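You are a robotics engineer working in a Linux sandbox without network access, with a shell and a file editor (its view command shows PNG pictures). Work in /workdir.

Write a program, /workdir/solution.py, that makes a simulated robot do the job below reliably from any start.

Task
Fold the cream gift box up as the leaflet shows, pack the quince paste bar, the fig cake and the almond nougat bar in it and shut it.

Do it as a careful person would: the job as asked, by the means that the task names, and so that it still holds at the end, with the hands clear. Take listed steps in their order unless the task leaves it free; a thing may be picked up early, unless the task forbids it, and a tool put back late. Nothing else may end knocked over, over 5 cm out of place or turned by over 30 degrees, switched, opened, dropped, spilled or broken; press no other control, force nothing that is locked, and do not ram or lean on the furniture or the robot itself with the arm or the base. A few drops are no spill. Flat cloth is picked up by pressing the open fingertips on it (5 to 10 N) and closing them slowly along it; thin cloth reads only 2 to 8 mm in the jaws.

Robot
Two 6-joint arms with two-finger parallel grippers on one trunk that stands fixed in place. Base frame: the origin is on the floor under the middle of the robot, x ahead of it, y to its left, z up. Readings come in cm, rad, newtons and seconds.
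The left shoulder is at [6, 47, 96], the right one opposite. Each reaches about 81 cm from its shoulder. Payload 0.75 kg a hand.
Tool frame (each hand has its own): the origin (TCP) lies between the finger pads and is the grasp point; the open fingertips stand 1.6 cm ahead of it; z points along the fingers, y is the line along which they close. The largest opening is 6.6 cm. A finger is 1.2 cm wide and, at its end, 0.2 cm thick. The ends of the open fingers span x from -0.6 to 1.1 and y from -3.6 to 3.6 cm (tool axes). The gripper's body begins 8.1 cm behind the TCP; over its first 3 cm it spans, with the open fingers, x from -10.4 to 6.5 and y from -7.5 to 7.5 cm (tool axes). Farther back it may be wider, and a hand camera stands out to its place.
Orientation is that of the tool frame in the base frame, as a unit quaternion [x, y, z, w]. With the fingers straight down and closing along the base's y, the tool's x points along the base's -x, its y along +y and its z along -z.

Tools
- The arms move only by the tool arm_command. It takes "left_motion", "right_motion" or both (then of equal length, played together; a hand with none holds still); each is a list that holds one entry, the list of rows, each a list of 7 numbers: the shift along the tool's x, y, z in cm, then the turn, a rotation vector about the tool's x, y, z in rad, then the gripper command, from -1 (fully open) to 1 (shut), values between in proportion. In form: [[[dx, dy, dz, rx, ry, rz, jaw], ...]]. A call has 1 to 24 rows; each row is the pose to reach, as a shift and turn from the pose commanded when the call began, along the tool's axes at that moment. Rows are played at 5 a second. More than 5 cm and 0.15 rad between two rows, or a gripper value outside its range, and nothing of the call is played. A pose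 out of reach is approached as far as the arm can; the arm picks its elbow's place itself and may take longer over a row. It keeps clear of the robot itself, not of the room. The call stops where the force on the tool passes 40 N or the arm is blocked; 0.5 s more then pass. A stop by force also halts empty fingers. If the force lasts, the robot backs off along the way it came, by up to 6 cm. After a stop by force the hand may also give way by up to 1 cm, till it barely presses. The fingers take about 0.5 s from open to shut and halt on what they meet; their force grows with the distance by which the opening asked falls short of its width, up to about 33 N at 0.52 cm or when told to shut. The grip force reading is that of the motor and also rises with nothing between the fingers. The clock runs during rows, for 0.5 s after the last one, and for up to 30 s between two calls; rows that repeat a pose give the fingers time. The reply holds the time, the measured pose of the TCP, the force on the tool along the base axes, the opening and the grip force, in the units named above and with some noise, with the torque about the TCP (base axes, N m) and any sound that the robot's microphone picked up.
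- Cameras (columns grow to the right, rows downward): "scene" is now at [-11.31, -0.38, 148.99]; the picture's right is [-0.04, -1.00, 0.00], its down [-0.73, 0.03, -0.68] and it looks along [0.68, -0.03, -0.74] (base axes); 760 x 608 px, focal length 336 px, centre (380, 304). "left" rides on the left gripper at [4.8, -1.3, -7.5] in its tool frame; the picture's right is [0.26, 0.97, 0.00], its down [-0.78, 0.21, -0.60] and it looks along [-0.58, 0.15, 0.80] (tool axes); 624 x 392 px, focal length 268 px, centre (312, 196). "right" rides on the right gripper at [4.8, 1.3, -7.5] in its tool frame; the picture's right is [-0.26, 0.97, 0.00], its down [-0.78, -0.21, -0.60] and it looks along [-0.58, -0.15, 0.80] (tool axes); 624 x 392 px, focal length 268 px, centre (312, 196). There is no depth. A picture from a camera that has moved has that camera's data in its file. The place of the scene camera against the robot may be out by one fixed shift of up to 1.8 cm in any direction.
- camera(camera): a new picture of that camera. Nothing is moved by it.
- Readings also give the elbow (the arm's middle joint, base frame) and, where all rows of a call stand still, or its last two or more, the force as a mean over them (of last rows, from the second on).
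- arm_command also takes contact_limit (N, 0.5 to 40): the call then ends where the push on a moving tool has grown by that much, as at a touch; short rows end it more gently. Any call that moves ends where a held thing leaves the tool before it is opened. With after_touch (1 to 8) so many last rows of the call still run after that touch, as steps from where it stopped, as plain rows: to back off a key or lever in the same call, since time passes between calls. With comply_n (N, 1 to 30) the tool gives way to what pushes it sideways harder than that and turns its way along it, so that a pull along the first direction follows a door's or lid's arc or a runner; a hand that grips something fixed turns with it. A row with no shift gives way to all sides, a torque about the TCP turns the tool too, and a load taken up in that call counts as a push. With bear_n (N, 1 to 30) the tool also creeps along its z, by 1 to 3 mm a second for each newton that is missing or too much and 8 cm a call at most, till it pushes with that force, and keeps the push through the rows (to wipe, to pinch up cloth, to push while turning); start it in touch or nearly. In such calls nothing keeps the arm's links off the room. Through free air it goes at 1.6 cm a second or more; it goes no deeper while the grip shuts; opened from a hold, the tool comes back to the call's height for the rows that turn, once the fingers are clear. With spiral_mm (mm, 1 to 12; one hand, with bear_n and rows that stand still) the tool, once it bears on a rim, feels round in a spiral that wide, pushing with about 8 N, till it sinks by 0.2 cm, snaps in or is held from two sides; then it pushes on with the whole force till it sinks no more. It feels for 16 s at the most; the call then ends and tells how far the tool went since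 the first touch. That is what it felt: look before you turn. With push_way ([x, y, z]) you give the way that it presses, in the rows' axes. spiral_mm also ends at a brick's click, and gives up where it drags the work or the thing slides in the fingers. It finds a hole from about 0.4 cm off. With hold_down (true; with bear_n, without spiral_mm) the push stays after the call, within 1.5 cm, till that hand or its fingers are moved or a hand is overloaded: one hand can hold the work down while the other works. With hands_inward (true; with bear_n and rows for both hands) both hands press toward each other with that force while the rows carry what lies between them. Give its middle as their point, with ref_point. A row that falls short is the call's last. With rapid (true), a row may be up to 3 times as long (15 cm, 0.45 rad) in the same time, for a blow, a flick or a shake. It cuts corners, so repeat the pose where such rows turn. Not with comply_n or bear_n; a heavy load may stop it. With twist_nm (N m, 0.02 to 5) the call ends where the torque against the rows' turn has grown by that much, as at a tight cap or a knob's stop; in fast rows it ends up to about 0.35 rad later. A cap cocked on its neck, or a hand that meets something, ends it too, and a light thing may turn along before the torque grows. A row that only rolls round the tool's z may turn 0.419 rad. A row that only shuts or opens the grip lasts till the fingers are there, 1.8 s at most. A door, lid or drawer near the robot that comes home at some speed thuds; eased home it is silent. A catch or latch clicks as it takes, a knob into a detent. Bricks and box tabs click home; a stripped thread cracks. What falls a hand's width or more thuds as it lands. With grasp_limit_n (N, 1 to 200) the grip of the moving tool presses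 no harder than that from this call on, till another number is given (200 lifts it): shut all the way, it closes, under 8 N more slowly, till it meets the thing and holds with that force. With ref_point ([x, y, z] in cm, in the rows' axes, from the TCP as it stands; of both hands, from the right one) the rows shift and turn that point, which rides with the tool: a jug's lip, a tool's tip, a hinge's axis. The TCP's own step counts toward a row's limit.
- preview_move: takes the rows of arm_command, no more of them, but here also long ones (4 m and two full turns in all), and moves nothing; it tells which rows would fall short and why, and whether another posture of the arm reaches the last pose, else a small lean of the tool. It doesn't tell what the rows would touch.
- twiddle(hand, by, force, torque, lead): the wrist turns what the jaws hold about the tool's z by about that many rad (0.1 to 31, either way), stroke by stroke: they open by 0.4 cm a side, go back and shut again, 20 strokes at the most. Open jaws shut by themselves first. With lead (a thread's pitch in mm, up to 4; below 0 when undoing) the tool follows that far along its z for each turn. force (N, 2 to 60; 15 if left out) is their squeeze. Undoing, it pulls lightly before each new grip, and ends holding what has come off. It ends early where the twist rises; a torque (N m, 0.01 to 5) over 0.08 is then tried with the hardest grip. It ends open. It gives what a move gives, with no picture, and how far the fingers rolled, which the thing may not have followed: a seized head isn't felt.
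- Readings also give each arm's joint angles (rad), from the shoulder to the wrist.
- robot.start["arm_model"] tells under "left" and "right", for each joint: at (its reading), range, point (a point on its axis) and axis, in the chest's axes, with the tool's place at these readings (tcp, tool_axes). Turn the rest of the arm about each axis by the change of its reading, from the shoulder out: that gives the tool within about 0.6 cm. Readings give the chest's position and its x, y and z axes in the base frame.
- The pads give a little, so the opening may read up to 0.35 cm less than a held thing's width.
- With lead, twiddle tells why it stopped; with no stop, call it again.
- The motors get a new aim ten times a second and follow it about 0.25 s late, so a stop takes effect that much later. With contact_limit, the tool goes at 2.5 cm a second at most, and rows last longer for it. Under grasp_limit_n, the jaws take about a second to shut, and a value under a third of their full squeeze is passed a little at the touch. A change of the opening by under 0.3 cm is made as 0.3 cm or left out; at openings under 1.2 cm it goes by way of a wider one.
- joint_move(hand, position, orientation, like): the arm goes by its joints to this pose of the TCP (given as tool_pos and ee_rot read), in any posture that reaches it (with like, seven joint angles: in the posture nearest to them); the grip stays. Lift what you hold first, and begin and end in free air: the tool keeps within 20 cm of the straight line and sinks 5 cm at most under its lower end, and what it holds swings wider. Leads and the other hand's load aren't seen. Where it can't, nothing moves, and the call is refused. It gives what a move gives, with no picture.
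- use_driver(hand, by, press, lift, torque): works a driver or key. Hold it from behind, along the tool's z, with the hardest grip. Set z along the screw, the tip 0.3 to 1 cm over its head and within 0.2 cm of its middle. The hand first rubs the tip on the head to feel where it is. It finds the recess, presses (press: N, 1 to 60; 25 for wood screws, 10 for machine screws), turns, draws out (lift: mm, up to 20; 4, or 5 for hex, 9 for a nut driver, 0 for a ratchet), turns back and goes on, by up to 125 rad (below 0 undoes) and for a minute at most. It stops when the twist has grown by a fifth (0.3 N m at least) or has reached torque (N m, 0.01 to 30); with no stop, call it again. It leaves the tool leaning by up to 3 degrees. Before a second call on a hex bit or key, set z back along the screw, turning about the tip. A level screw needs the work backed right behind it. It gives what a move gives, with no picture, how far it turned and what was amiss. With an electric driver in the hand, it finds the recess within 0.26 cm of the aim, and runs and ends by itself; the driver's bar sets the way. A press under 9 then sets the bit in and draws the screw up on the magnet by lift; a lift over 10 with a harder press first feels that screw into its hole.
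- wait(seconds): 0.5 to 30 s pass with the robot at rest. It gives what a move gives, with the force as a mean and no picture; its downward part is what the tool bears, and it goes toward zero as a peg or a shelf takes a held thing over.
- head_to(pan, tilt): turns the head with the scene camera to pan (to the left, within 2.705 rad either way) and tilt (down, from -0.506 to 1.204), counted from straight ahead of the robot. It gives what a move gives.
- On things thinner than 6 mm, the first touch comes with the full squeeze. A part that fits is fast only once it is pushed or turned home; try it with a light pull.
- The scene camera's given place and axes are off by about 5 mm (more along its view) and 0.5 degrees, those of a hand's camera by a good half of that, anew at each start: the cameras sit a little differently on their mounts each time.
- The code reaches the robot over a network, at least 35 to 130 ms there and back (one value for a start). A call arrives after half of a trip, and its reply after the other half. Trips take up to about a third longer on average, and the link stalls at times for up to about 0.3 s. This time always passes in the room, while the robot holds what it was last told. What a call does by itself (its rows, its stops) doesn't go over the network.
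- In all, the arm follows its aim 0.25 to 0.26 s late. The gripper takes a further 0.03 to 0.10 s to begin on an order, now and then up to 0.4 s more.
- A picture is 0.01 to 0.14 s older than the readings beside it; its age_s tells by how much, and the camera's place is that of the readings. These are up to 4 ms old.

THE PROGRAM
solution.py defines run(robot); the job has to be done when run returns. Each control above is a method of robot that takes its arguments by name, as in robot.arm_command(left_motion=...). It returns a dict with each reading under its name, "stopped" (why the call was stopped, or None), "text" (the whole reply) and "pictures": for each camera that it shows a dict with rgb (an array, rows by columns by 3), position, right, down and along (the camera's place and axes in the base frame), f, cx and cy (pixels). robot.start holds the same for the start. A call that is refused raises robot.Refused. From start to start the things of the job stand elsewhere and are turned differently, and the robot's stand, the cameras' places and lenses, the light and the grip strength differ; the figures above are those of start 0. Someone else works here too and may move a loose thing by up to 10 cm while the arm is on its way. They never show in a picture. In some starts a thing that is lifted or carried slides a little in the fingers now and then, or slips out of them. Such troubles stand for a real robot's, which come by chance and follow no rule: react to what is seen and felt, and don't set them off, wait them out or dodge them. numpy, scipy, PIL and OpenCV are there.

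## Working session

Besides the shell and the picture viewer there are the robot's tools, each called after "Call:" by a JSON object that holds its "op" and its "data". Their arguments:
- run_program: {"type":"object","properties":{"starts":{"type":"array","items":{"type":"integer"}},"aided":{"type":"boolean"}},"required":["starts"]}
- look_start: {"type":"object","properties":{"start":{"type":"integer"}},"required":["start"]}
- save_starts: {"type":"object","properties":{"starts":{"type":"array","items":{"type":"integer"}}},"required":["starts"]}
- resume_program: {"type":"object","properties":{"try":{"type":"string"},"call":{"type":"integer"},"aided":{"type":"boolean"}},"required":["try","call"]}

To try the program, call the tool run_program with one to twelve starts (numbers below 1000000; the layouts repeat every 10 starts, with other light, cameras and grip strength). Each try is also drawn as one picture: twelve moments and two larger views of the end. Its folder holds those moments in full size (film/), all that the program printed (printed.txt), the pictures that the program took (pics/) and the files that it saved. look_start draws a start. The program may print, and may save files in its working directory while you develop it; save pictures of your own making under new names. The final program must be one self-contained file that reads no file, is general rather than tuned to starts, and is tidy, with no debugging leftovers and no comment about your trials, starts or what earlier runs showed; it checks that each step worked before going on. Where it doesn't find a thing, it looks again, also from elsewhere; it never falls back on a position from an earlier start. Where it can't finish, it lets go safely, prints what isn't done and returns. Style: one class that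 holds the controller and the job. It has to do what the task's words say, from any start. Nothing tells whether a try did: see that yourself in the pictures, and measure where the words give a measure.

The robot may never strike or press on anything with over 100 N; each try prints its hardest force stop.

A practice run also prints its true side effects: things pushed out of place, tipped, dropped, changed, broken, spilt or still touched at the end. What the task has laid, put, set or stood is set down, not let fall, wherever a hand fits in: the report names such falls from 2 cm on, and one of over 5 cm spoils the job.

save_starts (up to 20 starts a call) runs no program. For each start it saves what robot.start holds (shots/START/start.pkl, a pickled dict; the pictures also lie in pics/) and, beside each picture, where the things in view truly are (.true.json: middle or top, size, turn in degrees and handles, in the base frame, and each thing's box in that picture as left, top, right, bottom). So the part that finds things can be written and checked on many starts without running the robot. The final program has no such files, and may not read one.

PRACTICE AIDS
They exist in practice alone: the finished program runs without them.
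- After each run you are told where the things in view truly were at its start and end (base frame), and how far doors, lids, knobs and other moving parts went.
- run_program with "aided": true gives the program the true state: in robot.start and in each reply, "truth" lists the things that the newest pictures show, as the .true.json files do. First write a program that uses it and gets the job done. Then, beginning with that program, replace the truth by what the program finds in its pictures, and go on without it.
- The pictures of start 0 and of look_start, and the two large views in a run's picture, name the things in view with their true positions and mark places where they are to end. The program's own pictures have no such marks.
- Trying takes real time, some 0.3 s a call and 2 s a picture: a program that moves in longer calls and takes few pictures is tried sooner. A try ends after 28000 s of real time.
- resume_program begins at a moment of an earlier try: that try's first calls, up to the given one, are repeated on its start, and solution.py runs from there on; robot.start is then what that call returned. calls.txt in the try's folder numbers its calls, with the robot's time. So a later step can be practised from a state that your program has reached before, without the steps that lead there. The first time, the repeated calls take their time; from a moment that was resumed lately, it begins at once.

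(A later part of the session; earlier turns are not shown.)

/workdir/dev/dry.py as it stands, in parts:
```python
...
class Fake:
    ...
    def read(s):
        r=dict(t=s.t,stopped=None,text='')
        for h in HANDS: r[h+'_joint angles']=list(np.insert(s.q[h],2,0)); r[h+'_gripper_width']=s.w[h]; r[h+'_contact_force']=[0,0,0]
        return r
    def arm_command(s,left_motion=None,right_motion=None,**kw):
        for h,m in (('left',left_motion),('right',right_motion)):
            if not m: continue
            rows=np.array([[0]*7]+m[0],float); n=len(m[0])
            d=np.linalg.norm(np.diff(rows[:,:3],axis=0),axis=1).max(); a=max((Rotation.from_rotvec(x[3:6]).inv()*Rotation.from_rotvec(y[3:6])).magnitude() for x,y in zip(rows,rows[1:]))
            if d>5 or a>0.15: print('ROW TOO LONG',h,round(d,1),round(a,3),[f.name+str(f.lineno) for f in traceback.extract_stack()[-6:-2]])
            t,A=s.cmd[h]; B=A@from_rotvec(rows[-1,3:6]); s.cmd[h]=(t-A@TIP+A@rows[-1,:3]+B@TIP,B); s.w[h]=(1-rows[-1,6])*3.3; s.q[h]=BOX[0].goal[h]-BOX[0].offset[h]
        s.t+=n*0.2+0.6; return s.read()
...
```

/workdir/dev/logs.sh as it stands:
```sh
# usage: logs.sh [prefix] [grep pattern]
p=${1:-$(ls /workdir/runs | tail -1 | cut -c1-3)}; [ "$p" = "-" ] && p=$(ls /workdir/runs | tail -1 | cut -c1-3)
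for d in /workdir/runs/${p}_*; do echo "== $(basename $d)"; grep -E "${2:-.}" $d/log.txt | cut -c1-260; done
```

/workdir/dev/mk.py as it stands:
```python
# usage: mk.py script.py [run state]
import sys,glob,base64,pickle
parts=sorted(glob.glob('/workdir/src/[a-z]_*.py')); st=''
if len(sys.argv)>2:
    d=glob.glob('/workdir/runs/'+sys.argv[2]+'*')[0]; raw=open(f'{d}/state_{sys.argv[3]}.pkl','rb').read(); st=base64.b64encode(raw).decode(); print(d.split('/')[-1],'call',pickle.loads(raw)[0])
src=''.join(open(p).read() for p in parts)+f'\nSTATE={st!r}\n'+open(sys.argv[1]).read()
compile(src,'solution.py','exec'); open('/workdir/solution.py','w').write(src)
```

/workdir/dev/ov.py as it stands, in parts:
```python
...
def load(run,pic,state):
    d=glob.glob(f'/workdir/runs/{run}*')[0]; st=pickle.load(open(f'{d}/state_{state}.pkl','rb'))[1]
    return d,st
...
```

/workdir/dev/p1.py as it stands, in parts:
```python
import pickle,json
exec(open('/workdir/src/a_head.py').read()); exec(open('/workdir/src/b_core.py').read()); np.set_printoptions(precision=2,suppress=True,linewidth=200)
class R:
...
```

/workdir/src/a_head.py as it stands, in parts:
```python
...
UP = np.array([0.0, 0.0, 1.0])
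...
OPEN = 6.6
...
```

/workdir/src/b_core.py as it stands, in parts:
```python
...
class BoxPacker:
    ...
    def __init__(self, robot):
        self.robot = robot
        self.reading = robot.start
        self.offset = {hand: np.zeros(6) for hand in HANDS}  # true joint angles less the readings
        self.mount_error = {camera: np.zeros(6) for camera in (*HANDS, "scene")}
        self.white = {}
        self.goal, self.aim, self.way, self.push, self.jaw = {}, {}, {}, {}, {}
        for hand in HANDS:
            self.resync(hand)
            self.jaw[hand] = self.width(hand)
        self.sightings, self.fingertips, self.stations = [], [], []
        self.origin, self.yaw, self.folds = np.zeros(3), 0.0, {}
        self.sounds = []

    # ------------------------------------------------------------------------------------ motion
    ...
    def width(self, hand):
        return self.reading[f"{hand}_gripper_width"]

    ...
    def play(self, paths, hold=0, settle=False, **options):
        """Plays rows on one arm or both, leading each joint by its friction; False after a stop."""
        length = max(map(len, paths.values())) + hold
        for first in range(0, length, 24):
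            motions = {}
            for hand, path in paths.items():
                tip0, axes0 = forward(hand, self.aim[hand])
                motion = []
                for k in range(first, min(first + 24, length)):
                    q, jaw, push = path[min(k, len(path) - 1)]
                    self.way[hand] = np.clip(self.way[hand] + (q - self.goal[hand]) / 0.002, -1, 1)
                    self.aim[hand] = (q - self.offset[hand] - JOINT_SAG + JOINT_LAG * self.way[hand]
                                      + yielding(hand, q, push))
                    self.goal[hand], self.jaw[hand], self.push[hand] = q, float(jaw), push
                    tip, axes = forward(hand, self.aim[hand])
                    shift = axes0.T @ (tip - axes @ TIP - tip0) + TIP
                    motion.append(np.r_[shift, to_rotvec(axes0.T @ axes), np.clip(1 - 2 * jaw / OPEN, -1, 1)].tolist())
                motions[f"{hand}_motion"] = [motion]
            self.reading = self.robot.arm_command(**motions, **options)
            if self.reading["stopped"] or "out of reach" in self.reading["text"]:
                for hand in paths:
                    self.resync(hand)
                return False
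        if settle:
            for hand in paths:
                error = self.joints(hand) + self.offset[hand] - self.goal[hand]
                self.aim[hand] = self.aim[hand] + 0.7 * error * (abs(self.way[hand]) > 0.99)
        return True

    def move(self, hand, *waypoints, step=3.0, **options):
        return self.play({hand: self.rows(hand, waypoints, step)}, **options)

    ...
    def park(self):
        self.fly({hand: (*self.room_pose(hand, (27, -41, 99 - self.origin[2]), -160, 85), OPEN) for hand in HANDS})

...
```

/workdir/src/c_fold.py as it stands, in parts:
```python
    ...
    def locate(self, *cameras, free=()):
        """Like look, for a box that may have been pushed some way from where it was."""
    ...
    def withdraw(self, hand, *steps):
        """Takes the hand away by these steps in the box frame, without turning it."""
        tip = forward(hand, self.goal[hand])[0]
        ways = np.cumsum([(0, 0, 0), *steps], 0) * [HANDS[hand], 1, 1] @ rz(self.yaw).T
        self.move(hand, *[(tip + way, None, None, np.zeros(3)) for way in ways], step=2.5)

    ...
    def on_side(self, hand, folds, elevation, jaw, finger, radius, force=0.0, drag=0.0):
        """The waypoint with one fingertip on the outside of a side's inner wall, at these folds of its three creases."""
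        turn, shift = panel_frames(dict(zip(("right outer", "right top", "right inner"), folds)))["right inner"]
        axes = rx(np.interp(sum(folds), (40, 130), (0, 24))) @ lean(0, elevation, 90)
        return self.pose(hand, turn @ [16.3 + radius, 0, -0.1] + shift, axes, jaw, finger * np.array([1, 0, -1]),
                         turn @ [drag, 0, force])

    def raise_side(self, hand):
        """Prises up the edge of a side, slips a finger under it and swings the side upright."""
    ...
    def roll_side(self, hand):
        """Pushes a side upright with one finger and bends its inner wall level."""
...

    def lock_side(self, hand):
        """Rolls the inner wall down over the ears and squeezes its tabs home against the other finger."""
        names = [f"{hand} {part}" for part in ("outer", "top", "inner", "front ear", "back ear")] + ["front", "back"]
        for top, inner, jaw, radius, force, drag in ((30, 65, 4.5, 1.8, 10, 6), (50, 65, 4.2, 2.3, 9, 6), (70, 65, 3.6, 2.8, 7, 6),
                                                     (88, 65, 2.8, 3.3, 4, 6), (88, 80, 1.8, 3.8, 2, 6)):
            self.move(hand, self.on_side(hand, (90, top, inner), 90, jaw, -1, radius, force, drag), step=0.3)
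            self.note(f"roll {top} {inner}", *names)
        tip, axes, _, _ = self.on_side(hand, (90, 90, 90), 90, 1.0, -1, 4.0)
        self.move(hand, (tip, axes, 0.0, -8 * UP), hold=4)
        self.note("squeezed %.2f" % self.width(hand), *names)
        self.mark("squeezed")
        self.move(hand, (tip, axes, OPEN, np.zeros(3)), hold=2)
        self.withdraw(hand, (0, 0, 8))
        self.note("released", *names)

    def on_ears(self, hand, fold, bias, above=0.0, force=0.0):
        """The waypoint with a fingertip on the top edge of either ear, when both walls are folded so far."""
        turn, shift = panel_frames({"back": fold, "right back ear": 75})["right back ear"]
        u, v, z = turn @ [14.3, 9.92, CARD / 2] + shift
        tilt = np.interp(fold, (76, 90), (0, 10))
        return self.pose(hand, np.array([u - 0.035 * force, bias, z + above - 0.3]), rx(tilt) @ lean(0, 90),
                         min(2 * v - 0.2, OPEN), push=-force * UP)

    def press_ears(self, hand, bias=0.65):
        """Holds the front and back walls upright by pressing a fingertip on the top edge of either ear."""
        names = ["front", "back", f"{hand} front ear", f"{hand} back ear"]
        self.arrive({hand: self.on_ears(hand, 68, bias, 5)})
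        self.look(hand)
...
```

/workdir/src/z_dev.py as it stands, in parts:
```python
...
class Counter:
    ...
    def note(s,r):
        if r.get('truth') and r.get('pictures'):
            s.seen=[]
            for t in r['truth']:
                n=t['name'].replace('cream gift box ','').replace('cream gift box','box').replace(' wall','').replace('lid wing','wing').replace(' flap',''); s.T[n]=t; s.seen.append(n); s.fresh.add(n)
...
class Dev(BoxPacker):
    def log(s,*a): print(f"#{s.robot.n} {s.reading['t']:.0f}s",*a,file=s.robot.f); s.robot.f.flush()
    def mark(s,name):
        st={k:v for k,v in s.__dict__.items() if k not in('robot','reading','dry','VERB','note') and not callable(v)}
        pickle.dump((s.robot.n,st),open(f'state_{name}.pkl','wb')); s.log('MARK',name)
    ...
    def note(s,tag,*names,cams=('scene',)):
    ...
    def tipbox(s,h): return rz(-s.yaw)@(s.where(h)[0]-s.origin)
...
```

```bash
cd /workdir && sh dev/logs.sh
```

```text
== 045_start7
#243 410s    roll 30 65 w4.39 Louter:90 Ltop:58 Linner:48 front:~86 back:~83 box [38.7, 0.4, 74.1] -90.0 F [-6 -1  5] [-3  3 19]
#245 412s    roll 50 68 w4.10 Louter:90 Ltop:77 Linner:48 front:~86 back:~83 box [38.7, 0.4, 74.1] -90.0 F [-4 -2  5] [-2  3 20]
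#247 414s    roll 65 75 w3.53 Louter:88 Ltop:90 Linner:50 front:~87 back:~83 box [38.7, 0.4, 74.1] -90.0 F [-3 -3  5] [-2  2 20]
#249 416s    roll 65 90 w2.65 Louter:90 Ltop:96 Linner:51 front:~87 back:~83 box [38.7, 0.4, 74.1] -90.0 F [-3 -4  5] [-1  1 19]
#251 417s    roll 64 104 w1.98 Louter:90 Ltop:98 Linner:59 front:~85 back:~83 box [38.8, 0.3, 74.1] -90.0 F [ 2  0 12] [ 0  2 19]
#253 419s    squeezed 1.98 Louter:90 Ltop:98 Linner:60 front:~85 back:~83 box [38.8, 0.3, 74.1] -90.0 F [6 4 0] [-1  1 20]
#253 419s [-9.79  0.33  2.81] ['stopped', 'text', 't', 'left_tool_pos', 'left_ee_rot', 'left_contact_force', 'left_mean force', 'left_torque', 'left_gripper_width', 'left_grip_force', 'left_joint angles', 'left_elbow', 'right_tool_pos', 'right_ee_rot', 'right_
#253 419s MARK squeezed
#255 420s    down 2.03 Louter:90 Ltop:98 Linner:60 front:~86 back:~83 box [38.8, 0.3, 74.1] -90.0 F [-5 -3 19] [-1  1 19]
#255 420s [-9.75  0.33  2.63]
#257 421s    down 2.07 Louter:89 Ltop:98 Linner:60 front:~86 back:~83 box [38.8, 0.3, 74.1] -90.0 F [-2 -1 24] [-1  1 20]
#257 421s [-9.78  0.38  2.49]
#259 423s    down 2.20 Louter:89 Ltop:98 Linner:60 front:~86 back:~83 box [38.8, 0.3, 74.1] -90.0 F [ 3  3 26] [ 0  1 19]
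#259 423s [-9.78  0.29  2.14]
#262 427s    released Louter:57 Ltop:60 Linner:34 front:~87 back:~83 box [38.8, 0.9, 74.5] -90.0 tilt 2 F [ 1  0 -4] [ 1  1 18]
#264 429s    free Louter:49 Ltop:57 Linner:34 front:~69 back:~66 box [38.8, 0.9, 74.1] -90.0 F [ 3  1 -3] [-1  0 -5]
```

```bash
cd /workdir && python3 -c "
import json,glob
f=sorted(glob.glob('shots/7/pics/*scene*.true.json'))[0]
d=json.load(open(f)); 
for k,v in d.items():
    if isinstance(v,list):
        for t in v:
            if 'left' in t['name'] or 'box'==t['name'][-3:] or 'front wall' in t['name']: print({a:b for a,b in t.items() if a!='box'})
"; ls runs/040_start7/pics | tail -8; ls runs/045_start7/pics | tail -30; cat dev/tips.py
```

```text
{'name': 'cream gift box', 'centre': [37.3, -10.1, 74.1], 'size': [20.6, 11.5, 0.3], 'yaw': -60.0, 'tilt': 0, 'foot_top_z': [74.0, 74.3]}
{'name': 'cream gift box left inner wall', 'centre': [27.8, 6.3, 74.1], 'handles': [[26.9, 7.9, 74.1]], 'moves': 'turns', 'axis': [0.87, 0.5, 0.0], 'pivot': [29.1, 4.0, 74.1], 'now': 0.0, 'shut_open': [90.0, 0.0]}
{'name': 'cream gift box left wall top', 'centre': [29.3, 3.8, 74.1], 'moves': 'turns', 'axis': [0.87, 0.5, 0.0], 'pivot': [29.5, 3.5, 74.1], 'now': 0.0, 'shut_open': [90.0, 0.0]}
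{'name': 'cream gift box left back ear', 'centre': [38.2, 4.9, 74.1], 'handles': [[36.8, 6.5, 74.1]], 'moves': 'turns', 'axis': [0.87, 0.5, 0.0], 'pivot': [39.6, 2.8, 74.1], 'now': 0.0, 'shut_open': [90.0, 0.0]}
{'name': 'cream gift box front wall', 'centre': [30.1, -14.3, 74.1], 'moves': 'turns', 'axis': [-0.5, 0.87, 0.0], 'pivot': [32.3, -13.0, 74.1], 'now': 0.0, 'shut_open': [90.0, 0.0]}
{'name': 'cream gift box left outer wall', 'centre': [30.8, 1.2, 74.1], 'moves': 'turns', 'axis': [0.87, 0.5, 0.0], 'pivot': [32.1, -1.1, 74.1], 'now': -0.0, 'shut_open': [90.0, 0.0]}
{'name': 'cream gift box left lid wing', 'centre': [46.2, 8.0, 74.1], 'handles': [[46.5, 10.1, 74.1]], 'moves': 'turns', 'axis': [0.87, 0.5, 0.0], 'pivot': [46.9, 6.2, 74.1], 'now': 0.0, 'shut_open': [90.0, 0.0]}
{'name': 'cream gift box left front ear', 'centre': [23.9, -3.4, 74.1], 'handles': [[23.2, -1.4, 74.1]], 'moves': 'turns', 'axis': [0.87, 0.5, 0.0], 'pivot': [25.0, -5.7, 74.1], 'now': -0.0, 'shut_open': [90.0, 0.0]}
294_scene.json
294_scene.png
296_scene.json
296_scene.png
298_scene.json
298_scene.png
301_scene.json
301_scene.png
293_right.json
293_right.png
295_scene.json
295_scene.png
297_scene.json
297_scene.png
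299_scene.json
299_scene.png
301_scene.json
301_scene.png
303_scene.json
303_scene.png
305_scene.json
305_scene.png
307_scene.json
307_scene.png
309_scene.json
309_scene.png
311_scene.json
311_scene.png
314_scene.json
314_scene.png
316_scene.json
316_scene.png
import sys,glob
from PIL import Image
d=sorted(glob.glob('/workdir/runs/*'))[-1]; cam=sys.argv[1]; n=int(sys.argv[2])
f=sorted(glob.glob(d+f'/pics/*{cam}.png'),key=lambda x:int(x.split('/')[-1].split('_')[0]))[-n:]
M=Image.new('RGB',(1260,280*((n+1)//2)))
for i,n in enumerate(f): M.paste(Image.open(n).rotate(180).crop((150,170,460,330)).resize((620,280),Image.LANCZOS),((i%2)*630,(i//2)*280))
M.save('/workdir/v/b.png')
```

```bash
cd /workdir && python3 -c "
import json,glob,numpy as np,collections
R=collections.defaultdict(list)
for s in range(10):
  for f in glob.glob(f'shots/{s}/pics/*.true.json'):
    d=json.load(open(f)); L=[v for v in d.values() if isinstance(v,list)][0]
    B=[t for t in L if t['name']=='cream gift box']
    if not B: continue
    B=B[0]; a=np.radians(B['yaw']); e=np.array([np.cos(a),np.sin(a),0])
    for t in L:
      if 'pivot' in t and ('wall' in t['name']) and 'front' not in t['name'] and 'back' not in t['name']:
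        n=t['name'].replace('left ','').replace('right ','')
        R[n].append([abs((np.array(t[k])-B['centre'])@e) for k in ('centre','pivot')]+[abs((np.array(t['handles'][0])-B['centre'])@e) if 'handles' in t else 0])
for n,v in R.items(): print(n,len(v),np.mean(v,0).round(3))
"; ls runs/043_start7/pics | grep left | grep png | head
```

```text
cream gift box inner wall 39 [18.914 16.313 20.753]
cream gift box wall top 45 [15.993 15.637  0.   ]
cream gift box outer wall 45 [12.995 10.338  0.   ]
256_left.png
```

```bash
cd /workdir && python3 -c "
from PIL import Image
im=Image.open('runs/043_start7/pics/256_left.png').rotate(180); print(im.size)
im.resize((1248,784),Image.LANCZOS).save('v/b.png')"
```

```text
(624, 392)
```

View /workdir/v/b.png

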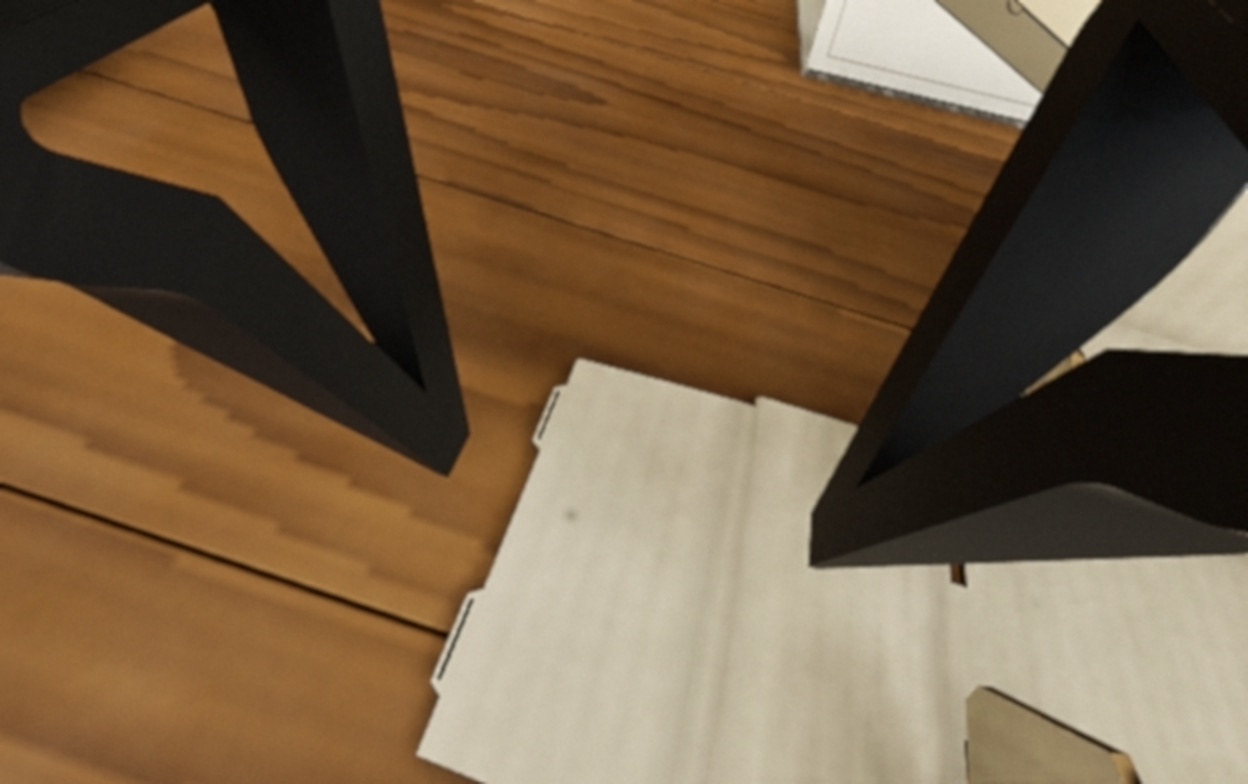

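```bash
cd /workdir && cat > dev/s14.py <<'E'
def script(b):
    hand='left'; names=[f"{hand} {part}" for part in ("outer", "top", "inner")] + ["front", "back"]
    for top, inner, jaw, radius, force, drag, el in ((58, 48, 4.5, 2.0, 7, 4, 90), (80, 48, 4.5, 2.8, 5, 4, 92), (95, 48, 4.5, 3.6, 3, 4, 95),
                                                 (98, 53, 4.2, 4.2, 2, 3, 97), (98, 58, 3.8, 4.2, 2, 0, 97)):
        b.move(hand, b.on_side(hand, (90, top, inner), el, jaw, -1, radius, force, drag), step=0.3)
        b.note(f"roll {top} {inner} w{b.width(hand):.2f} {b.tipbox(hand)}", *names)
    b.mark("astride")
    for top, inner, jaw in ((84,80,2.8),(68,103,2.0)):
        b.move(hand, b.on_side(hand, (90, top, inner), 97, jaw, -1, 4.2, 0, -2), step=0.3)
        b.note(f"roll {top} {inner} w{b.width(hand):.2f} {b.tipbox(hand)}", *names)
    tip, axes, _, _ = b.on_side(hand, (90, 64, 116), 97, 1.45, -1, 4.2)
    b.move(hand, (tip, axes, 0.0, np.zeros(3)), hold=4)
    b.note("squeezed %.2f" % b.width(hand), *names); b.log(b.tipbox(hand))
    b.mark("squeezed")
    tip, axes, _, _ = b.on_side(hand, (90, 90, 90), 90, 1.0, -1, 4.2)
    b.move(hand, (tip, axes, 0.0, -6*UP), hold=1, step=0.2)
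    b.note("down %.2f" % b.width(hand), *names); b.log(b.tipbox(hand))
    b.move(hand, (tip, axes, 2.5, np.zeros(3)), hold=2, grasp_limit_n=200)
    b.note("open %.2f" % b.width(hand), *names)
    b.move(hand, (tip, axes, OPEN, np.zeros(3)), hold=2)
    b.withdraw(hand, (0, 0, 8))
    b.note("released", *names)
    b.withdraw('right',(0,0,8)); b.note('free',*names)
E
python3 dev/mk.py dev/s14.py 044 pressed && python3 dev/dry.py
```

```text
044_start7 call 241
#242  5 R.rail|right wing:-0.6@1 R.rail|lid:-0.5@1 R.rail|tuck:-0.3@1 L.f-|left inner:-0.5@4 L.d405|tuck:0.5@1
#246  5 R.rail|right wing:-0.6@1 R.rail|lid:-0.5@1 L.f-|left inner:-0.6@4 R.rail|tuck:-0.3@1 L.d405|tuck:0.4@3 L.rail|R.d405:1.1@4
#250  5 L.f-|left inner:-1.0@4 R.rail|right wing:-0.6@1 R.rail|lid:-0.5@1 R.rail|tuck:-0.3@1 L.d405|tuck:0.4@3 L.rail|R.d405:0.5@4
#254  3 L.f-|left inner:-1.0@1 R.rail|right wing:-0.6@1 R.rail|lid:-0.5@1 R.rail|tuck:-0.3@1 L.d405|lid:0.4@1 L.d405|tuck:0.5@1
#258  1 L.f-|left inner:-1.2@0 R.rail|right wing:-0.6@0 R.rail|lid:-0.5@0 R.rail|tuck:-0.3@0 L.f+|left outer:0.4@0 L.f+|left top:0.4@0
#262  1 L.f-|left inner:-1.2@0 R.rail|right wing:-0.6@0 R.rail|lid:-0.5@0 R.rail|tuck:-0.3@0 L.f+|left top:-0.1@0 L.f+|left outer:-0.1@0
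#266  1 L.f-|left inner:-1.1@0 R.rail|right wing:-0.6@0 R.rail|lid:-0.5@0 L.f+|left top:-0.3@0 L.f+|left outer:-0.3@0 R.rail|tuck:-0.3@0
#270  1 L.f-|left inner:-1.1@0 L.f+|left outer:-0.9@0 L.f+|left top:-0.9@0 L.f+|left inner:-0.8@0 R.rail|right wing:-0.6@0 R.rail|lid:-0.5@0
#274  3 L.f-|left inner:-1.1@2 L.f+|left outer:-0.8@1 L.f+|left top:-0.8@1 L.f+|left inner:-0.6@1 R.rail|right wing:-0.6@1 R.rail|lid:-0.5@1
#278  2 L.f-|left inner:-1.1@1 R.rail|right wing:-0.6@1 R.rail|lid:-0.5@1 R.rail|tuck:-0.3@1 L.d405|left wing:0.1@1 L.d405|lid:0.5@1
#282  1 L.f-|left inner:-1.2@0 R.rail|right wing:-0.6@0 R.rail|lid:-0.5@0 R.rail|tuck:-0.3@0 L.d405|left wing:0.1@0 L.d405|lid:0.5@0
#283 withdraw 5 L.f-|left inner:-0.8@1 R.rail|right wing:-0.6@1 R.rail|lid:-0.5@1 R.rail|tuck:-0.3@1 L.d405|tuck:0.5@1
#287 withdraw 9 R.rail|right wing:-0.6@1 R.rail|lid:-0.5@1 R.rail|tuck:-0.5@5 R.f-|right back ear:-0.1@1 R.f+|right front ear:0.1@1
dry ok, calls 49 time 18
```

Call:
{"op": "resume_program", "data": {"try": "044_start7", "call": 241, "aided": true}}

```text
start 7: the program ran to its end; ended at 430 s after 25 calls; force stops 0; side effects: none; picture: runs/046_start7/film.png
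truly, at the start (base frame, cm): cream gift box middle [37.3, -10.1, 74.1], turned -60.0 degrees; quince paste bar middle [36.7, 33.9, 75.0], turned -105.0 degrees; cream gift box inside top [37.6, -9.9, 74.3], turned -60.0 degrees; fig cake middle [46.9, 31.6, 75.0], turned 27.0 degrees; almond nougat bar middle [30.0, -37.5, 75.0], turned -171.0 degrees; cream gift box left inner wall middle [27.8, 6.3, 74.1], turned to 0.0 degrees (shut 90.0, open 0.0); cream gift box left wall top middle [29.3, 3.8, 74.1], turned to 0.0 degrees (shut 90.0, open 0.0); cream gift box left back ear middle [38.2, 4.9, 74.1], turned to 0.0 degrees (shut 90.0, open 0.0); cream gift box front wall middle [30.1, -14.3, 74.1], turned to 0.0 degrees (shut 90.0, open 0.0); cream gift box left outer wall middle [30.8, 1.2, 74.1], turned to -0.0 degrees (shut 90.0, open 0.0); cream gift box right front ear middle [36.4, -25.0, 74.1], turned to -0.0 degrees (shut 90.0, open 0.0); cream gift box left lid wing middle [46.2, 8.0, 74.1], turned to 0.0 degrees (shut 90.0, open 0.0); cream gift box right outer wall middle [43.8, -21.3, 74.1], turned to -0.0 degrees (shut 90.0, open 0.0); cream gift box left front ear middle [23.9, -3.4, 74.1], turned to -0.0 degrees (shut 90.0, open 0.0); cream gift box right wall top middle [45.3, -23.9, 74.1], turned to 0.0 degrees (shut 90.0, open 0.0); cream gift box back wall middle [44.6, -5.8, 74.1], turned to -0.0 degrees (shut 90.0, open 0.0)
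truly, at the end (base frame, cm): cream gift box middle [38.9, 0.8, 74.1], turned -90.0 degrees; quince paste bar middle [36.0, 46.3, 75.0], turned -179.0 degrees; cream gift box inside top [39.3, 0.8, 74.3], turned -90.0 degrees; fig cake middle [48.0, 46.4, 75.0], turned 1.0 degrees; almond nougat bar middle [31.1, -45.7, 75.0], turned -180.0 degrees; cream gift box left inner wall middle [38.9, 12.0, 79.7], turned to 59.0 degrees (shut 90.0, open 0.0); cream gift box left wall top middle [38.9, 14.5, 78.5], turned to 53.3 degrees (shut 90.0, open 0.0); cream gift box left front ear middle [34.7, 11.3, 77.3], turned to 78.2 degrees (shut 90.0, open 0.0); cream gift box left back ear middle [43.1, 11.1, 77.4], turned to 81.2 degrees (shut 90.0, open 0.0); cream gift box left outer wall middle [38.9, 12.8, 76.2], turned to 48.9 degrees (shut 90.0, open 0.0); cream gift box left lid wing middle [47.7, 11.8, 84.8], turned to 18.3 degrees (shut 90.0, open 0.0); cream gift box right lid wing middle [48.3, -10.4, 84.6], turned to -1.5 degrees (shut 90.0, open 0.0); cream gift box right back ear middle [43.1, -9.8, 77.4], turned to 77.7 degrees (shut 90.0, open 0.0); cream gift box right front ear middle [34.6, -10.0, 77.3], turned to 72.3 degrees (shut 90.0, open 0.0); cream gift box lid middle [48.2, 0.7, 84.4], turned to 1.3 degrees (shut 90.0, open 0.0); cream gift box right outer wall middle [38.8, -12.2, 74.2], turned to 1.0 degrees (shut 90.0, open 0.0)
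truly, parts that move: cream gift box left inner wall turns from 90 (shut) to 0 (open) degrees: 0 at the start, 0 to 111.9 on the way, 59 at the end; cream gift box left wall top turns from 90 (shut) to 0 (open) degrees: 0 at the start, 0 to 98.2 on the way, 53.3 at the end; cream gift box left back ear turns from 90 (shut) to 0 (open) degrees: 0 at the start, 0 to 90 on the way, 81.2 at the end; cream gift box front wall turns from 90 (shut) to 0 (open) degrees: 0 at the start, 0 to 90.4 on the way, 90.4 at the end; cream gift box left outer wall turns from 90 (shut) to 0 (open) degrees: -0 at the start, -0 to 90.5 on the way, 48.9 at the end; cream gift box right front ear turns from 90 (shut) to 0 (open) degrees: -0 at the start, -0 to 78.2 on the way, 72.3 at the end; cream gift box left lid wing turns from 90 (shut) to 0 (open) degrees: 0 at the start, 0 to 18.3 on the way, 18.3 at the end; cream gift box right outer wall turns from 90 (shut) to 0 (open) degrees: -0 at the start, -0 to 2.9 on the way, 1 at the end
```

```bash
cd /workdir && sh dev/logs.sh
```

```text
== 046_start7
#243 410s    roll 58 48 w4.39 [-10.12  -0.4    5.02] Louter:90 Ltop:67 Linner:48 front:~86 back:~83 box [38.7, 0.4, 74.1] -90.0 F [-6 -3  4] [-3  3 19]
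#245 412s    roll 80 48 w4.41 [-9.85 -0.36  3.61] Louter:90 Ltop:86 Linner:47 front:~86 back:~83 box [38.7, 0.4, 74.1] -90.0 F [-6 -3  3] [-2  2 19]
#247 414s    roll 95 48 w4.41 [-9.74 -0.2   2.52] Louter:88 Ltop:96 Linner:47 front:~86 back:~83 box [38.7, 0.4, 74.1] -90.0 F [-5 -3  3] [-1  2 19]
#249 415s    roll 98 53 w4.12 [-9.59 -0.16  1.83] Louter:89 Ltop:98 Linner:51 front:90 back:~83 box [38.7, 0.4, 74.1] -90.0 F [-6 -3  4] [-1  3 19]
#251 417s    roll 98 58 w3.85 [-9.9  -0.21  1.63] Louter:89 Ltop:98 Linner:56 front:~87 back:~83 box [38.7, 0.4, 74.1] -90.0 F [3 1 2] [ 0  1 19]
#251 417s MARK astride
#253 418s    roll 84 80 w2.86 [-9.82 -0.17  1.63] Louter:89 Ltop:98 Linner:62 front:~87 back:~83 box [38.7, 0.4, 74.2] -90.0 F [-3 -2  1] [-1  2 19]
#255 420s    roll 68 103 w2.18 [-9.96 -0.08  1.64] Louter:90 Ltop:81 Linner:83 front:~86 back:~84 box [38.8, 0.5, 74.2] -90.0 F [2 0 0] [ 0  1 19]
#257 421s    squeezed 0.94 Louter:90 Ltop:70 Linner:110 front:~87 back:~83 box [38.9, 0.3, 74.2] -90.0 F [4 3 0] [ 0  1 20]
#257 421s [-10.4    0.17   1.83]
#257 421s MARK squeezed
#259 423s    down 0.83 Louter:90 Ltop:68 Linner:112 front:~87 back:~83 box [38.9, 0.3, 74.1] -90.0 F [0 0 8] [ 0  2 18]
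#259 423s [-10.33   0.13   1.72]
#261 424s    open 2.54 Louter:89 Ltop:72 Linner:93 front:~87 back:~83 box [38.9, 0.3, 74.2] -90.0 F [-2  0 -2] [ 0  0 20]
#264 428s    released Louter:49 Ltop:54 Linner:61 front:~85 back:~84 box [38.9, 0.7, 74.7] -90.0 tilt 3 F [ 1  0 -5] [ 1  0 18]
#266 430s    free Louter:49 Ltop:53 Linner:59 front:~69 back:~69 box [38.9, 0.8, 74.1] -90.0 F [ 1  0 -5] [ 0  1 -5]
```

```bash
cd /workdir && cat > dev/s14.py <<'E'
def script(b):
    hand='left'; names=[f"{hand} {part}" for part in ("outer", "top", "inner")]
    tip, axes, _, _ = b.on_side(hand, (90, 70, 110), 92, 1.0, -1, 4.0)
    for g in (12,7):
        b.move(hand, (tip, axes, 0.0, np.zeros(3)), hold=3, step=0.2, grasp_limit_n=g)
        b.note(f"grip {g} w{b.width(hand):.2f} {b.reading['left_grip_force']} {b.tipbox(hand)}", *names)
    for f in (10,20):
        b.move(hand, (tip-0.3*UP, axes, 0.0, -f*UP), hold=2, step=0.2)
        b.note(f"down {f} w{b.width(hand):.2f} {b.reading['left_grip_force']} {b.tipbox(hand)}", *names)
    for g in (5,3.5,2):
        b.move(hand, (None, axes, 0.0, -8*UP), hold=3, step=0.2, grasp_limit_n=g)
        b.note(f"grip {g} w{b.width(hand):.2f} {b.reading['left_grip_force']} {b.tipbox(hand)}", *names)
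    b.move(hand, (tip, axes, 2.5, np.zeros(3)), hold=2, grasp_limit_n=200)
    b.note("open %.2f" % b.width(hand), *names)
E
python3 dev/mk.py dev/s14.py 046 squeezed && CHECK=0 python3 dev/dry.py
```

```text
046_start7 call 257Traceback (most recent call last):
  File "/workdir/dev/dry.py", line 44, in <module>
    try: script(b)
         ~~~~~~^^^
  File "<string>", line 1173, in script
KeyError: 'left_grip_force'
```

Call:
{"op": "resume_program", "data": {"try": "046_start7", "call": 257, "aided": true}}

```text
start 7: the program ran to its end; ended at 434 s after 16 calls; force stops 0; side effects: gift right front ear is still touched; gift right back ear is still touched; gift lid is still touched; gift right dust is still touched; picture: runs/047_start7/film.png
truly, at the start (base frame, cm): cream gift box middle [37.3, -10.1, 74.1], turned -60.0 degrees; quince paste bar middle [36.7, 33.9, 75.0], turned -105.0 degrees; cream gift box inside top [37.6, -9.9, 74.3], turned -60.0 degrees; fig cake middle [46.9, 31.6, 75.0], turned 27.0 degrees; almond nougat bar middle [30.0, -37.5, 75.0], turned -171.0 degrees; cream gift box left inner wall middle [27.8, 6.3, 74.1], turned to 0.0 degrees (shut 90.0, open 0.0); cream gift box left wall top middle [29.3, 3.8, 74.1], turned to 0.0 degrees (shut 90.0, open 0.0); cream gift box left back ear middle [38.2, 4.9, 74.1], turned to 0.0 degrees (shut 90.0, open 0.0); cream gift box front wall middle [30.1, -14.3, 74.1], turned to 0.0 degrees (shut 90.0, open 0.0); cream gift box left outer wall middle [30.8, 1.2, 74.1], turned to -0.0 degrees (shut 90.0, open 0.0); cream gift box right front ear middle [36.4, -25.0, 74.1], turned to -0.0 degrees (shut 90.0, open 0.0); cream gift box left lid wing middle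 [46.2, 8.0, 74.1], turned to 0.0 degrees (shut 90.0, open 0.0); cream gift box right outer wall middle [43.8, -21.3, 74.1], turned to -0.0 degrees (shut 90.0, open 0.0); cream gift box left front ear middle [23.9, -3.4, 74.1], turned to -0.0 degrees (shut 90.0, open 0.0); cream gift box right wall top middle [45.3, -23.9, 74.1], turned to 0.0 degrees (shut 90.0, open 0.0); cream gift box back wall middle [44.6, -5.8, 74.1], turned to -0.0 degrees (shut 90.0, open 0.0)
truly, at the end (base frame, cm): cream gift box middle [38.9, 0.4, 74.2], turned -90.0 degrees; quince paste bar middle [36.0, 46.3, 75.0], turned -179.0 degrees; cream gift box inside top [39.3, 0.4, 74.3], turned -90.0 degrees; fig cake middle [48.0, 46.4, 75.0], turned 1.0 degrees; almond nougat bar middle [31.1, -45.7, 75.0], turned -180.0 degrees; cream gift box left inner wall middle [38.9, 10.0, 77.0], turned to 97.9 degrees (shut 90.0, open 0.0); cream gift box left outer wall middle [38.9, 10.7, 76.8], turned to 89.5 degrees (shut 90.0, open 0.0); cream gift box left wall top middle [38.9, 10.4, 79.5], turned to 81.2 degrees (shut 90.0, open 0.0); cream gift box left back ear middle [42.2, 10.4, 76.8], turned to 89.5 degrees (shut 90.0, open 0.0); cream gift box right back ear middle [42.2, -9.8, 76.8], turned to 85.2 degrees (shut 90.0, open 0.0); cream gift box right front ear middle [35.6, -10.2, 76.6], turned to 75.9 degrees (shut 90.0, open 0.0); cream gift box right outer wall middle [38.8, -12.6, 74.2], turned to 0.3 degrees (shut 90.0, open 0.0); cream gift box right wall top middle [38.8, -15.6, 74.2], turned to 0.9 degrees (shut 90.0, open 0.0); cream gift box right lid wing middle [45.2, -10.8, 85.2], turned to -1.5 degrees (shut 90.0, open 0.0); cream gift box right inner wall middle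 [38.8, -18.5, 74.2], turned to -0.0 degrees (shut 90.0, open 0.0); cream gift box left lid wing middle [44.6, 11.4, 85.2], turned to 18.3 degrees (shut 90.0, open 0.0)
truly, parts that move: cream gift box left inner wall turns from 90 (shut) to 0 (open) degrees: 0 at the start, 0 to 110.5 on the way, 97.9 at the end; cream gift box left wall top turns from 90 (shut) to 0 (open) degrees: 0 at the start, 0 to 98.2 on the way, 81.2 at the end; cream gift box left back ear turns from 90 (shut) to 0 (open) degrees: 0 at the start, 0 to 90 on the way, 89.5 at the end; cream gift box front wall turns from 90 (shut) to 0 (open) degrees: 0 at the start, 0 to 0 on the way, 0 at the end; cream gift box left outer wall turns from 90 (shut) to 0 (open) degrees: -0 at the start, -0 to 90.5 on the way, 89.5 at the end; cream gift box right front ear turns from 90 (shut) to 0 (open) degrees: -0 at the start, -0 to 78.2 on the way, 75.9 at the end; cream gift box left lid wing turns from 90 (shut) to 0 (open) degrees: 0 at the start, 0 to 18.3 on the way, 18.3 at the end; cream gift box right outer wall turns from 90 (shut) to 0 (open) degrees: -0 at the start, -0 to 0.3 on the way, 0.3 at the end
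```

```bash
cd /workdir && sh dev/logs.sh
```

```text
== 047_start7
#259 423s    grip 12 w0.88 12.2 [-10.45   0.14   1.66] Louter:90 Ltop:70 Linner:110 box [38.9, 0.3, 74.2] -90.0 F [ 6  4 -1] [ 0  1 19]
#261 424s    grip 7 w0.92 7.3 [-10.41   0.09   1.72] Louter:90 Ltop:70 Linner:110 box [38.9, 0.3, 74.2] -90.0 F [ 2  2 -2] [ 0  0 19]
   #262 TEXT ['heard: click, click']
#263 426s    down 10 w0.94 7.8 [-10.39   0.14   1.18] Louter:90 Ltop:81 Linner:100 box [38.9, 0.3, 74.1] -90.0 F [-2 -1 12] [ 0  0 20]
#265 428s    down 20 w0.94 8.2 [-10.38  -0.05   0.61] Louter:90 Ltop:81 Linner:100 box [38.9, 0.4, 74.1] -90.0 F [ 5  4 11] [ 0  0 20]
#267 429s    grip 5 w0.94 5.9 [-10.43  -0.16   0.51] Louter:90 Ltop:81 Linner:100 box [38.9, 0.4, 74.1] -90.0 F [2 1 2] [ 0  1 19]
#269 431s    grip 3.5 w0.94 6.1 [-10.43  -0.16   0.51] Louter:90 Ltop:81 Linner:100 box [38.9, 0.4, 74.1] -90.0 F [1 0 2] [ 0  1 19]
#271 432s    grip 2 w0.95 4.2 [-10.43  -0.16   0.51] Louter:90 Ltop:81 Linner:99 box [38.9, 0.4, 74.1] -90.0 F [0 0 0] [ 1  0 19]
#273 434s    open 2.50 Louter:90 Ltop:81 Linner:98 box [38.9, 0.4, 74.2] -90.0 F [ 2  0 -5] [ 0  0 19]
```

```bash
cd /workdir && python3 - <<'E'
import re
p='src/c_fold.py'; s=open(p).read()
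a=s.index('    def lock_side'); b=s.index('    def on_ears')
s=s[:a]+'''    def lock_side(self, hand):
        """Rolls the inner wall down over the ears, squeezes it upright and slides its tabs into their slots."""
        names = [f"{hand} {part}" for part in ("outer", "top", "inner")] + ["front", "back"]

        def at(top, inner, elevation, jaw, radius, force=0.0, drag=0.0):
            return self.on_side(hand, (90, top, inner), elevation, jaw, -1, radius, force, drag)

        self.move(hand, at(58, 48, 90, 4.5, 2.0, 7, 4), at(80, 48, 92, 4.5, 2.8, 5, 4), at(95, 48, 95, 4.5, 3.6, 3, 4),
                  at(98, 53, 97, 4.2, 4.1, 2, 3), at(98, 58, 97, 3.8, 4.1, 2), step=0.3)
        self.note("astride", *names)
        self.clicks = 0
        self.move(hand, at(84, 80, 97, 2.8, 4.1, 0, -2), at(68, 103, 97, 2.0, 4.1, 0, -2), step=0.3)
        for _ in range(3):
            self.move(hand, (*at(64, 116, 97, 1.45, 4.1)[:2], 0.0, np.zeros(3)), hold=4, grasp_limit_n=200)
            self.note("squeezed %.2f" % self.width(hand), *names)
            tip, axes, _, _ = at(70, 110, 92, 1.0, 3.9)
            self.move(hand, (tip, axes), hold=3, step=0.2, grasp_limit_n=7)
            self.move(hand, (tip - 0.3 * UP, None, None, -11 * UP), hold=2, step=0.2)
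            self.note("slid %.2f" % self.width(hand), *names)
            if self.clicks >= 2:
                break
        self.move(hand, (tip, None, 3.0, np.zeros(3)), hold=2, grasp_limit_n=200)
        self.move(hand, (tip + 5 * UP, None, 4.0), (tip + 8 * UP, None, OPEN), step=2.0)
        self.folds.update({f"{hand} outer": 90.0, f"{hand} top": 82.0, f"{hand} inner": 98.0})
        self.note("released", *names)

'''+s[b:]
open(p,'w').write(s)
p='src/b_core.py'; s=open(p).read()
s=s.replace("        self.sounds = []\n","        self.clicks = 0\n")
s=s.replace('''            self.reading = self.robot.arm_command(**motions, **options)
''','''            self.reading = self.robot.arm_command(**motions, **options)
            self.clicks += self.reading["text"].partition("heard:")[2].count("click")
''')
open(p,'w').write(s)
E
cat > dev/s14.py <<'E'
def script(b):
    b.lock_side('left')
    b.withdraw('right',(0,0,8)); b.note('free','front','back','left outer','left top','left inner','right front ear','right back ear')
    b.folds.update({'front':87.,'back':86.,'right front ear':72.,'right back ear':77.})
    b.withdraw('right',(12,-3,2)); b.withdraw('left',(12,-3,2)); b.park(); b.locate(); b.mark('one')
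    b.raise_side('right'); b.mark('up2'); b.roll_side('right'); b.mark('level2'); b.lock_side('right')
    b.withdraw('left',(0,-1,9),(12,0,0)); b.withdraw('right',(12,-3,2)); b.park(); b.locate(); b.note('two','front','back','lid','left top','right top'); b.mark('two')
E
python3 dev/mk.py dev/s14.py 044 pressed && python3 dev/dry.py | cut -c1-200
```

```text
044_start7 call 241
#242 lock_side 19 R.rail|right wing:-0.6@1 R.rail|lid:-0.5@1 R.rail|tuck:-0.3@1 L.f-|left inner:-1.2@18 L.d405|tuck:0.4@13 L.rail|R.d405:0.6@13
#246 lock_side 2 L.f-|left inner:-1.1@1 R.rail|right wing:-0.6@1 R.rail|lid:-0.5@1 R.rail|tuck:-0.3@1 L.f+|left outer:-0.3@1 L.f+|left top:-0.3@1
#247 lock_side 1 L.f-|left inner:-1.0@0 L.f+|left outer:-0.9@0 L.f+|left top:-0.9@0 L.f+|left inner:-0.8@0 R.rail|right wing:-0.6@0 R.rail|lid:-0.5@0
#251 lock_side 2 L.f-|left inner:-1.0@1 L.f+|left outer:-0.8@1 L.f+|left top:-0.8@1 L.f+|left inner:-0.6@1 R.rail|right wing:-0.6@1 R.rail|lid:-0.5@1
#252 lock_side 3 L.f-|left inner:-1.0@1 L.f+|left top:-0.8@1 L.f+|left outer:-0.8@1 L.f+|left inner:-0.6@1 R.rail|right wing:-0.6@1 R.rail|lid:-0.5@1
#256 lock_side 3 L.f-|left inner:-1.0@1 L.f+|left outer:-0.9@1 L.f+|left top:-0.9@1 L.f+|left inner:-0.8@1 R.rail|right wing:-0.6@1 R.rail|lid:-0.5@1
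#260 lock_side 2 L.f-|left inner:-1.0@1 L.f+|left outer:-0.8@1 L.f+|left top:-0.8@1 L.f+|left inner:-0.6@1 R.rail|right wing:-0.6@1 R.rail|lid:-0.5@1
#261 lock_side 3 L.f-|left inner:-1.0@1 L.f+|left top:-0.8@1 L.f+|left outer:-0.8@1 L.f+|left inner:-0.6@1 R.rail|right wing:-0.6@1 R.rail|lid:-0.5@1
#265 lock_side 3 L.f-|left inner:-1.0@1 L.f+|left outer:-0.9@1 L.f+|left top:-0.9@1 L.f+|left inner:-0.8@1 R.rail|right wing:-0.6@1 R.rail|lid:-0.5@1
#269 lock_side 2 L.f-|left inner:-1.0@1 L.f+|left outer:-0.8@1 L.f+|left top:-0.8@1 L.f+|left inner:-0.6@1 R.rail|right wing:-0.6@1 R.rail|lid:-0.5@1
#270 lock_side 3 L.f-|left inner:-1.0@1 L.f+|left top:-0.8@1 L.f+|left outer:-0.8@1 L.f+|left inner:-0.6@1 R.rail|right wing:-0.6@1 R.rail|lid:-0.5@1
#274 lock_side 3 L.f-|left inner:-1.0@1 R.rail|right wing:-0.6@1 R.rail|lid:-0.5@1 R.rail|tuck:-0.3@1 L.f+|left top:0.2@1 L.f+|left outer:0.2@1
#275 lock_side 5 R.rail|right wing:-0.6@1 R.rail|lid:-0.5@1 L.f-|left inner:-0.4@1 R.rail|tuck:-0.3@1 L.d405|tuck:0.4@1 L.rail|R.d405:1.5@1
#279 withdraw 9 R.rail|right wing:-0.6@1 R.rail|lid:-0.5@1 R.rail|tuck:-0.5@5 R.f-|right back ear:-0.1@1 R.f+|right front ear:0.1@1 L.rail|R.d405:1.5@1
#292 raise_side/prise 3 R.f-|right inner:0.7@2
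#293 raise_side/prise 14 R.f-|right inner:-0.1@9 R.f+|right top:0.8@3 R.f+|right inner:0.8@3 R.f+|right outer:0.8@9
#303 raise_side 11 R.f-|right inner:-0.2@7
#309 roll_side 12 R.f+|right inner:0.1@5 R.f-|right inner:-0.8@9
#310 roll_side 9 R.f-|right inner:0.8@1
#314 lock_side 18 R.f+|right inner:-1.1@15 R.f-|right outer:0.4@17 R.f-|right top:0.4@17 R.f-|right inner:0.5@17
#318 lock_side 2 R.f+|right inner:-1.1@1 R.f-|right outer:-0.3@1 R.f-|right top:-0.3@1 R.f-|right inner:-0.2@1 R.f-|right front ear:0.1@1 R.f-|right back ear:0.4@1
#319 lock_side 1 R.f+|right inner:-1.0@0 R.f-|right outer:-0.9@0 R.f-|right top:-0.9@0 R.f-|right inner:-0.8@0 R.f-|right front ear:-0.5@0 R.f+|right front ear:-0.3@0
#323 lock_side 2 R.f+|right inner:-1.0@1 R.f-|right outer:-0.8@1 R.f-|right top:-0.8@1 R.f-|right inner:-0.6@1 R.f-|right front ear:-0.4@1 R.f-|right back ear:-0.2@1
#324 lock_side 3 R.f+|right inner:-1.1@1 R.f-|right top:-0.8@1 R.f-|right outer:-0.8@1 R.f-|right inner:-0.6@1 R.f-|right front ear:-0.4@1 R.f-|right back ear:-0.3@2
#328 lock_side 3 R.f+|right inner:-1.0@1 R.f-|right outer:-0.9@1 R.f-|right top:-0.9@1 R.f-|right inner:-0.8@1 R.f-|right front ear:-0.5@2 R.f+|right front ear:-0.3@2
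#332 lock_side 2 R.f+|right inner:-1.0@1 R.f-|right outer:-0.8@1 R.f-|right top:-0.8@1 R.f-|right inner:-0.6@1 R.f-|right front ear:-0.4@1 R.f-|right back ear:-0.2@1
#333 lock_side 3 R.f+|right inner:-1.1@1 R.f-|right top:-0.8@1 R.f-|right outer:-0.8@1 R.f-|right inner:-0.6@1 R.f-|right front ear:-0.4@1 R.f-|right back ear:-0.3@2
#337 lock_side 3 R.f+|right inner:-1.0@1 R.f-|right outer:-0.9@1 R.f-|right top:-0.9@1 R.f-|right inner:-0.8@1 R.f-|right front ear:-0.5@2 R.f+|right front ear:-0.3@2
#341 lock_side 2 R.f+|right inner:-1.0@1 R.f-|right outer:-0.8@1 R.f-|right top:-0.8@1 R.f-|right inner:-0.6@1 R.f-|right front ear:-0.4@1 R.f-|right back ear:-0.2@1
#342 lock_side 3 R.f+|right inner:-1.1@1 R.f-|right top:-0.8@1 R.f-|right outer:-0.8@1 R.f-|right inner:-0.6@1 R.f-|right front ear:-0.4@1 R.f-|right back ear:-0.3@2
#346 lock_side 3 R.f+|right inner:-1.1@1 R.f-|right top:0.2@1 R.f-|right outer:0.2@1 R.f-|right inner:0.4@1 R.f-|right front ear:0.6@1 R.f-|right back ear:0.7@1
#347 lock_side 5 R.f+|right inner:-0.4@1
dry ok, calls 115 time 114
```

Call:
{"op": "resume_program", "data": {"try": "044_start7", "call": 241, "aided": true}}

```text
start 7: the program ran to its end; ended at 479 s after 40 calls; force stops 0; side effects: gift is still touched; gift right inner is still touched; picture: runs/048_start7/film.png
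truly, at the start (base frame, cm): cream gift box middle [37.3, -10.1, 74.1], turned -60.0 degrees; quince paste bar middle [36.7, 33.9, 75.0], turned -105.0 degrees; cream gift box inside top [37.6, -9.9, 74.3], turned -60.0 degrees; fig cake middle [46.9, 31.6, 75.0], turned 27.0 degrees; almond nougat bar middle [30.0, -37.5, 75.0], turned -171.0 degrees; cream gift box left inner wall middle [27.8, 6.3, 74.1], turned to 0.0 degrees (shut 90.0, open 0.0); cream gift box left wall top middle [29.3, 3.8, 74.1], turned to 0.0 degrees (shut 90.0, open 0.0); cream gift box left back ear middle [38.2, 4.9, 74.1], turned to 0.0 degrees (shut 90.0, open 0.0); cream gift box front wall middle [30.1, -14.3, 74.1], turned to 0.0 degrees (shut 90.0, open 0.0); cream gift box left outer wall middle [30.8, 1.2, 74.1], turned to -0.0 degrees (shut 90.0, open 0.0); cream gift box right front ear middle [36.4, -25.0, 74.1], turned to -0.0 degrees (shut 90.0, open 0.0); cream gift box left lid wing middle [46.2, 8.0, 74.1], turned to 0.0 degrees (shut 90.0, open 0.0); cream gift box right outer wall middle [43.8, -21.3, 74.1], turned to -0.0 degrees (shut 90.0, open 0.0); cream gift box left front ear middle [23.9, -3.4, 74.1], turned to -0.0 degrees (shut 90.0, open 0.0); cream gift box right wall top middle [45.3, -23.9, 74.1], turned to 0.0 degrees (shut 90.0, open 0.0); cream gift box back wall middle [44.6, -5.8, 74.1], turned to -0.0 degrees (shut 90.0, open 0.0)
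truly, at the end (base frame, cm): cream gift box middle [39.0, 0.2, 74.1], turned -90.0 degrees; quince paste bar middle [36.0, 46.3, 75.0], turned -179.0 degrees; cream gift box inside top [39.4, 0.2, 74.3], turned -90.0 degrees; fig cake middle [48.0, 46.4, 75.0], turned 1.0 degrees; almond nougat bar middle [31.1, -45.7, 75.0], turned -180.0 degrees; cream gift box right wall top middle [39.0, -10.0, 79.8], turned to 13.1 degrees (shut 90.0, open 0.0); cream gift box right inner wall middle [39.0, -8.0, 81.9], turned to 31.7 degrees (shut 90.0, open 0.0); cream gift box right outer wall middle [39.0, -10.1, 76.8], turned to 90.5 degrees (shut 90.0, open 0.0); cream gift box left inner wall middle [39.0, 9.9, 77.0], turned to 98.7 degrees (shut 90.0, open 0.0); cream gift box left outer wall middle [39.0, 10.6, 76.8], turned to 89.5 degrees (shut 90.0, open 0.0); cream gift box front wall middle [33.1, 0.3, 76.8], turned to 87.5 degrees (shut 90.0, open 0.0); cream gift box left wall top middle [39.0, 10.3, 79.5], turned to 80.4 degrees (shut 90.0, open 0.0); cream gift box right lid wing middle [45.2, -10.9, 85.2], turned to -1.5 degrees (shut 90.0, open 0.0); cream gift box left back ear middle [42.4, 10.2, 76.8], turned to 89.5 degrees (shut 90.0, open 0.0); cream gift box back wall middle [44.9, 0.2, 76.8], turned to 87.2 degrees (shut 90.0, open 0.0); cream gift box lid middle [45.1, 0.2, 85.0], turned to 1.2 degrees (shut 90.0, open 0.0)
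truly, parts that move: cream gift box left inner wall turns from 90 (shut) to 0 (open) degrees: 0 at the start, 0 to 110.4 on the way, 98.7 at the end; cream gift box left wall top turns from 90 (shut) to 0 (open) degrees: 0 at the start, 0 to 98.1 on the way, 80.4 at the end; cream gift box left back ear turns from 90 (shut) to 0 (open) degrees: 0 at the start, 0 to 90 on the way, 89.5 at the end; cream gift box front wall turns from 90 (shut) to 0 (open) degrees: 0 at the start, 0 to 90.2 on the way, 87.5 at the end; cream gift box left outer wall turns from 90 (shut) to 0 (open) degrees: -0 at the start, -0 to 90.5 on the way, 89.5 at the end; cream gift box right front ear turns from 90 (shut) to 0 (open) degrees: -0 at the start, -0 to 90 on the way, 90 at the end; cream gift box left lid wing turns from 90 (shut) to 0 (open) degrees: 0 at the start, 0 to 18.3 on the way, 18.2 at the end; cream gift box right outer wall turns from 90 (shut) to 0 (open) degrees: -0 at the start, -0 to 90.5 on the way, 90.5 at the end
FAILED  in work
    super().work(h,*a,**k)
    ~~~~~~~~~~~~^^^^^^^^^^
  File "solution.py", line 792, in work
    raise Failure(f"the {hand} hand was stopped")
<run_path>.Failure: the right hand was stopped
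```

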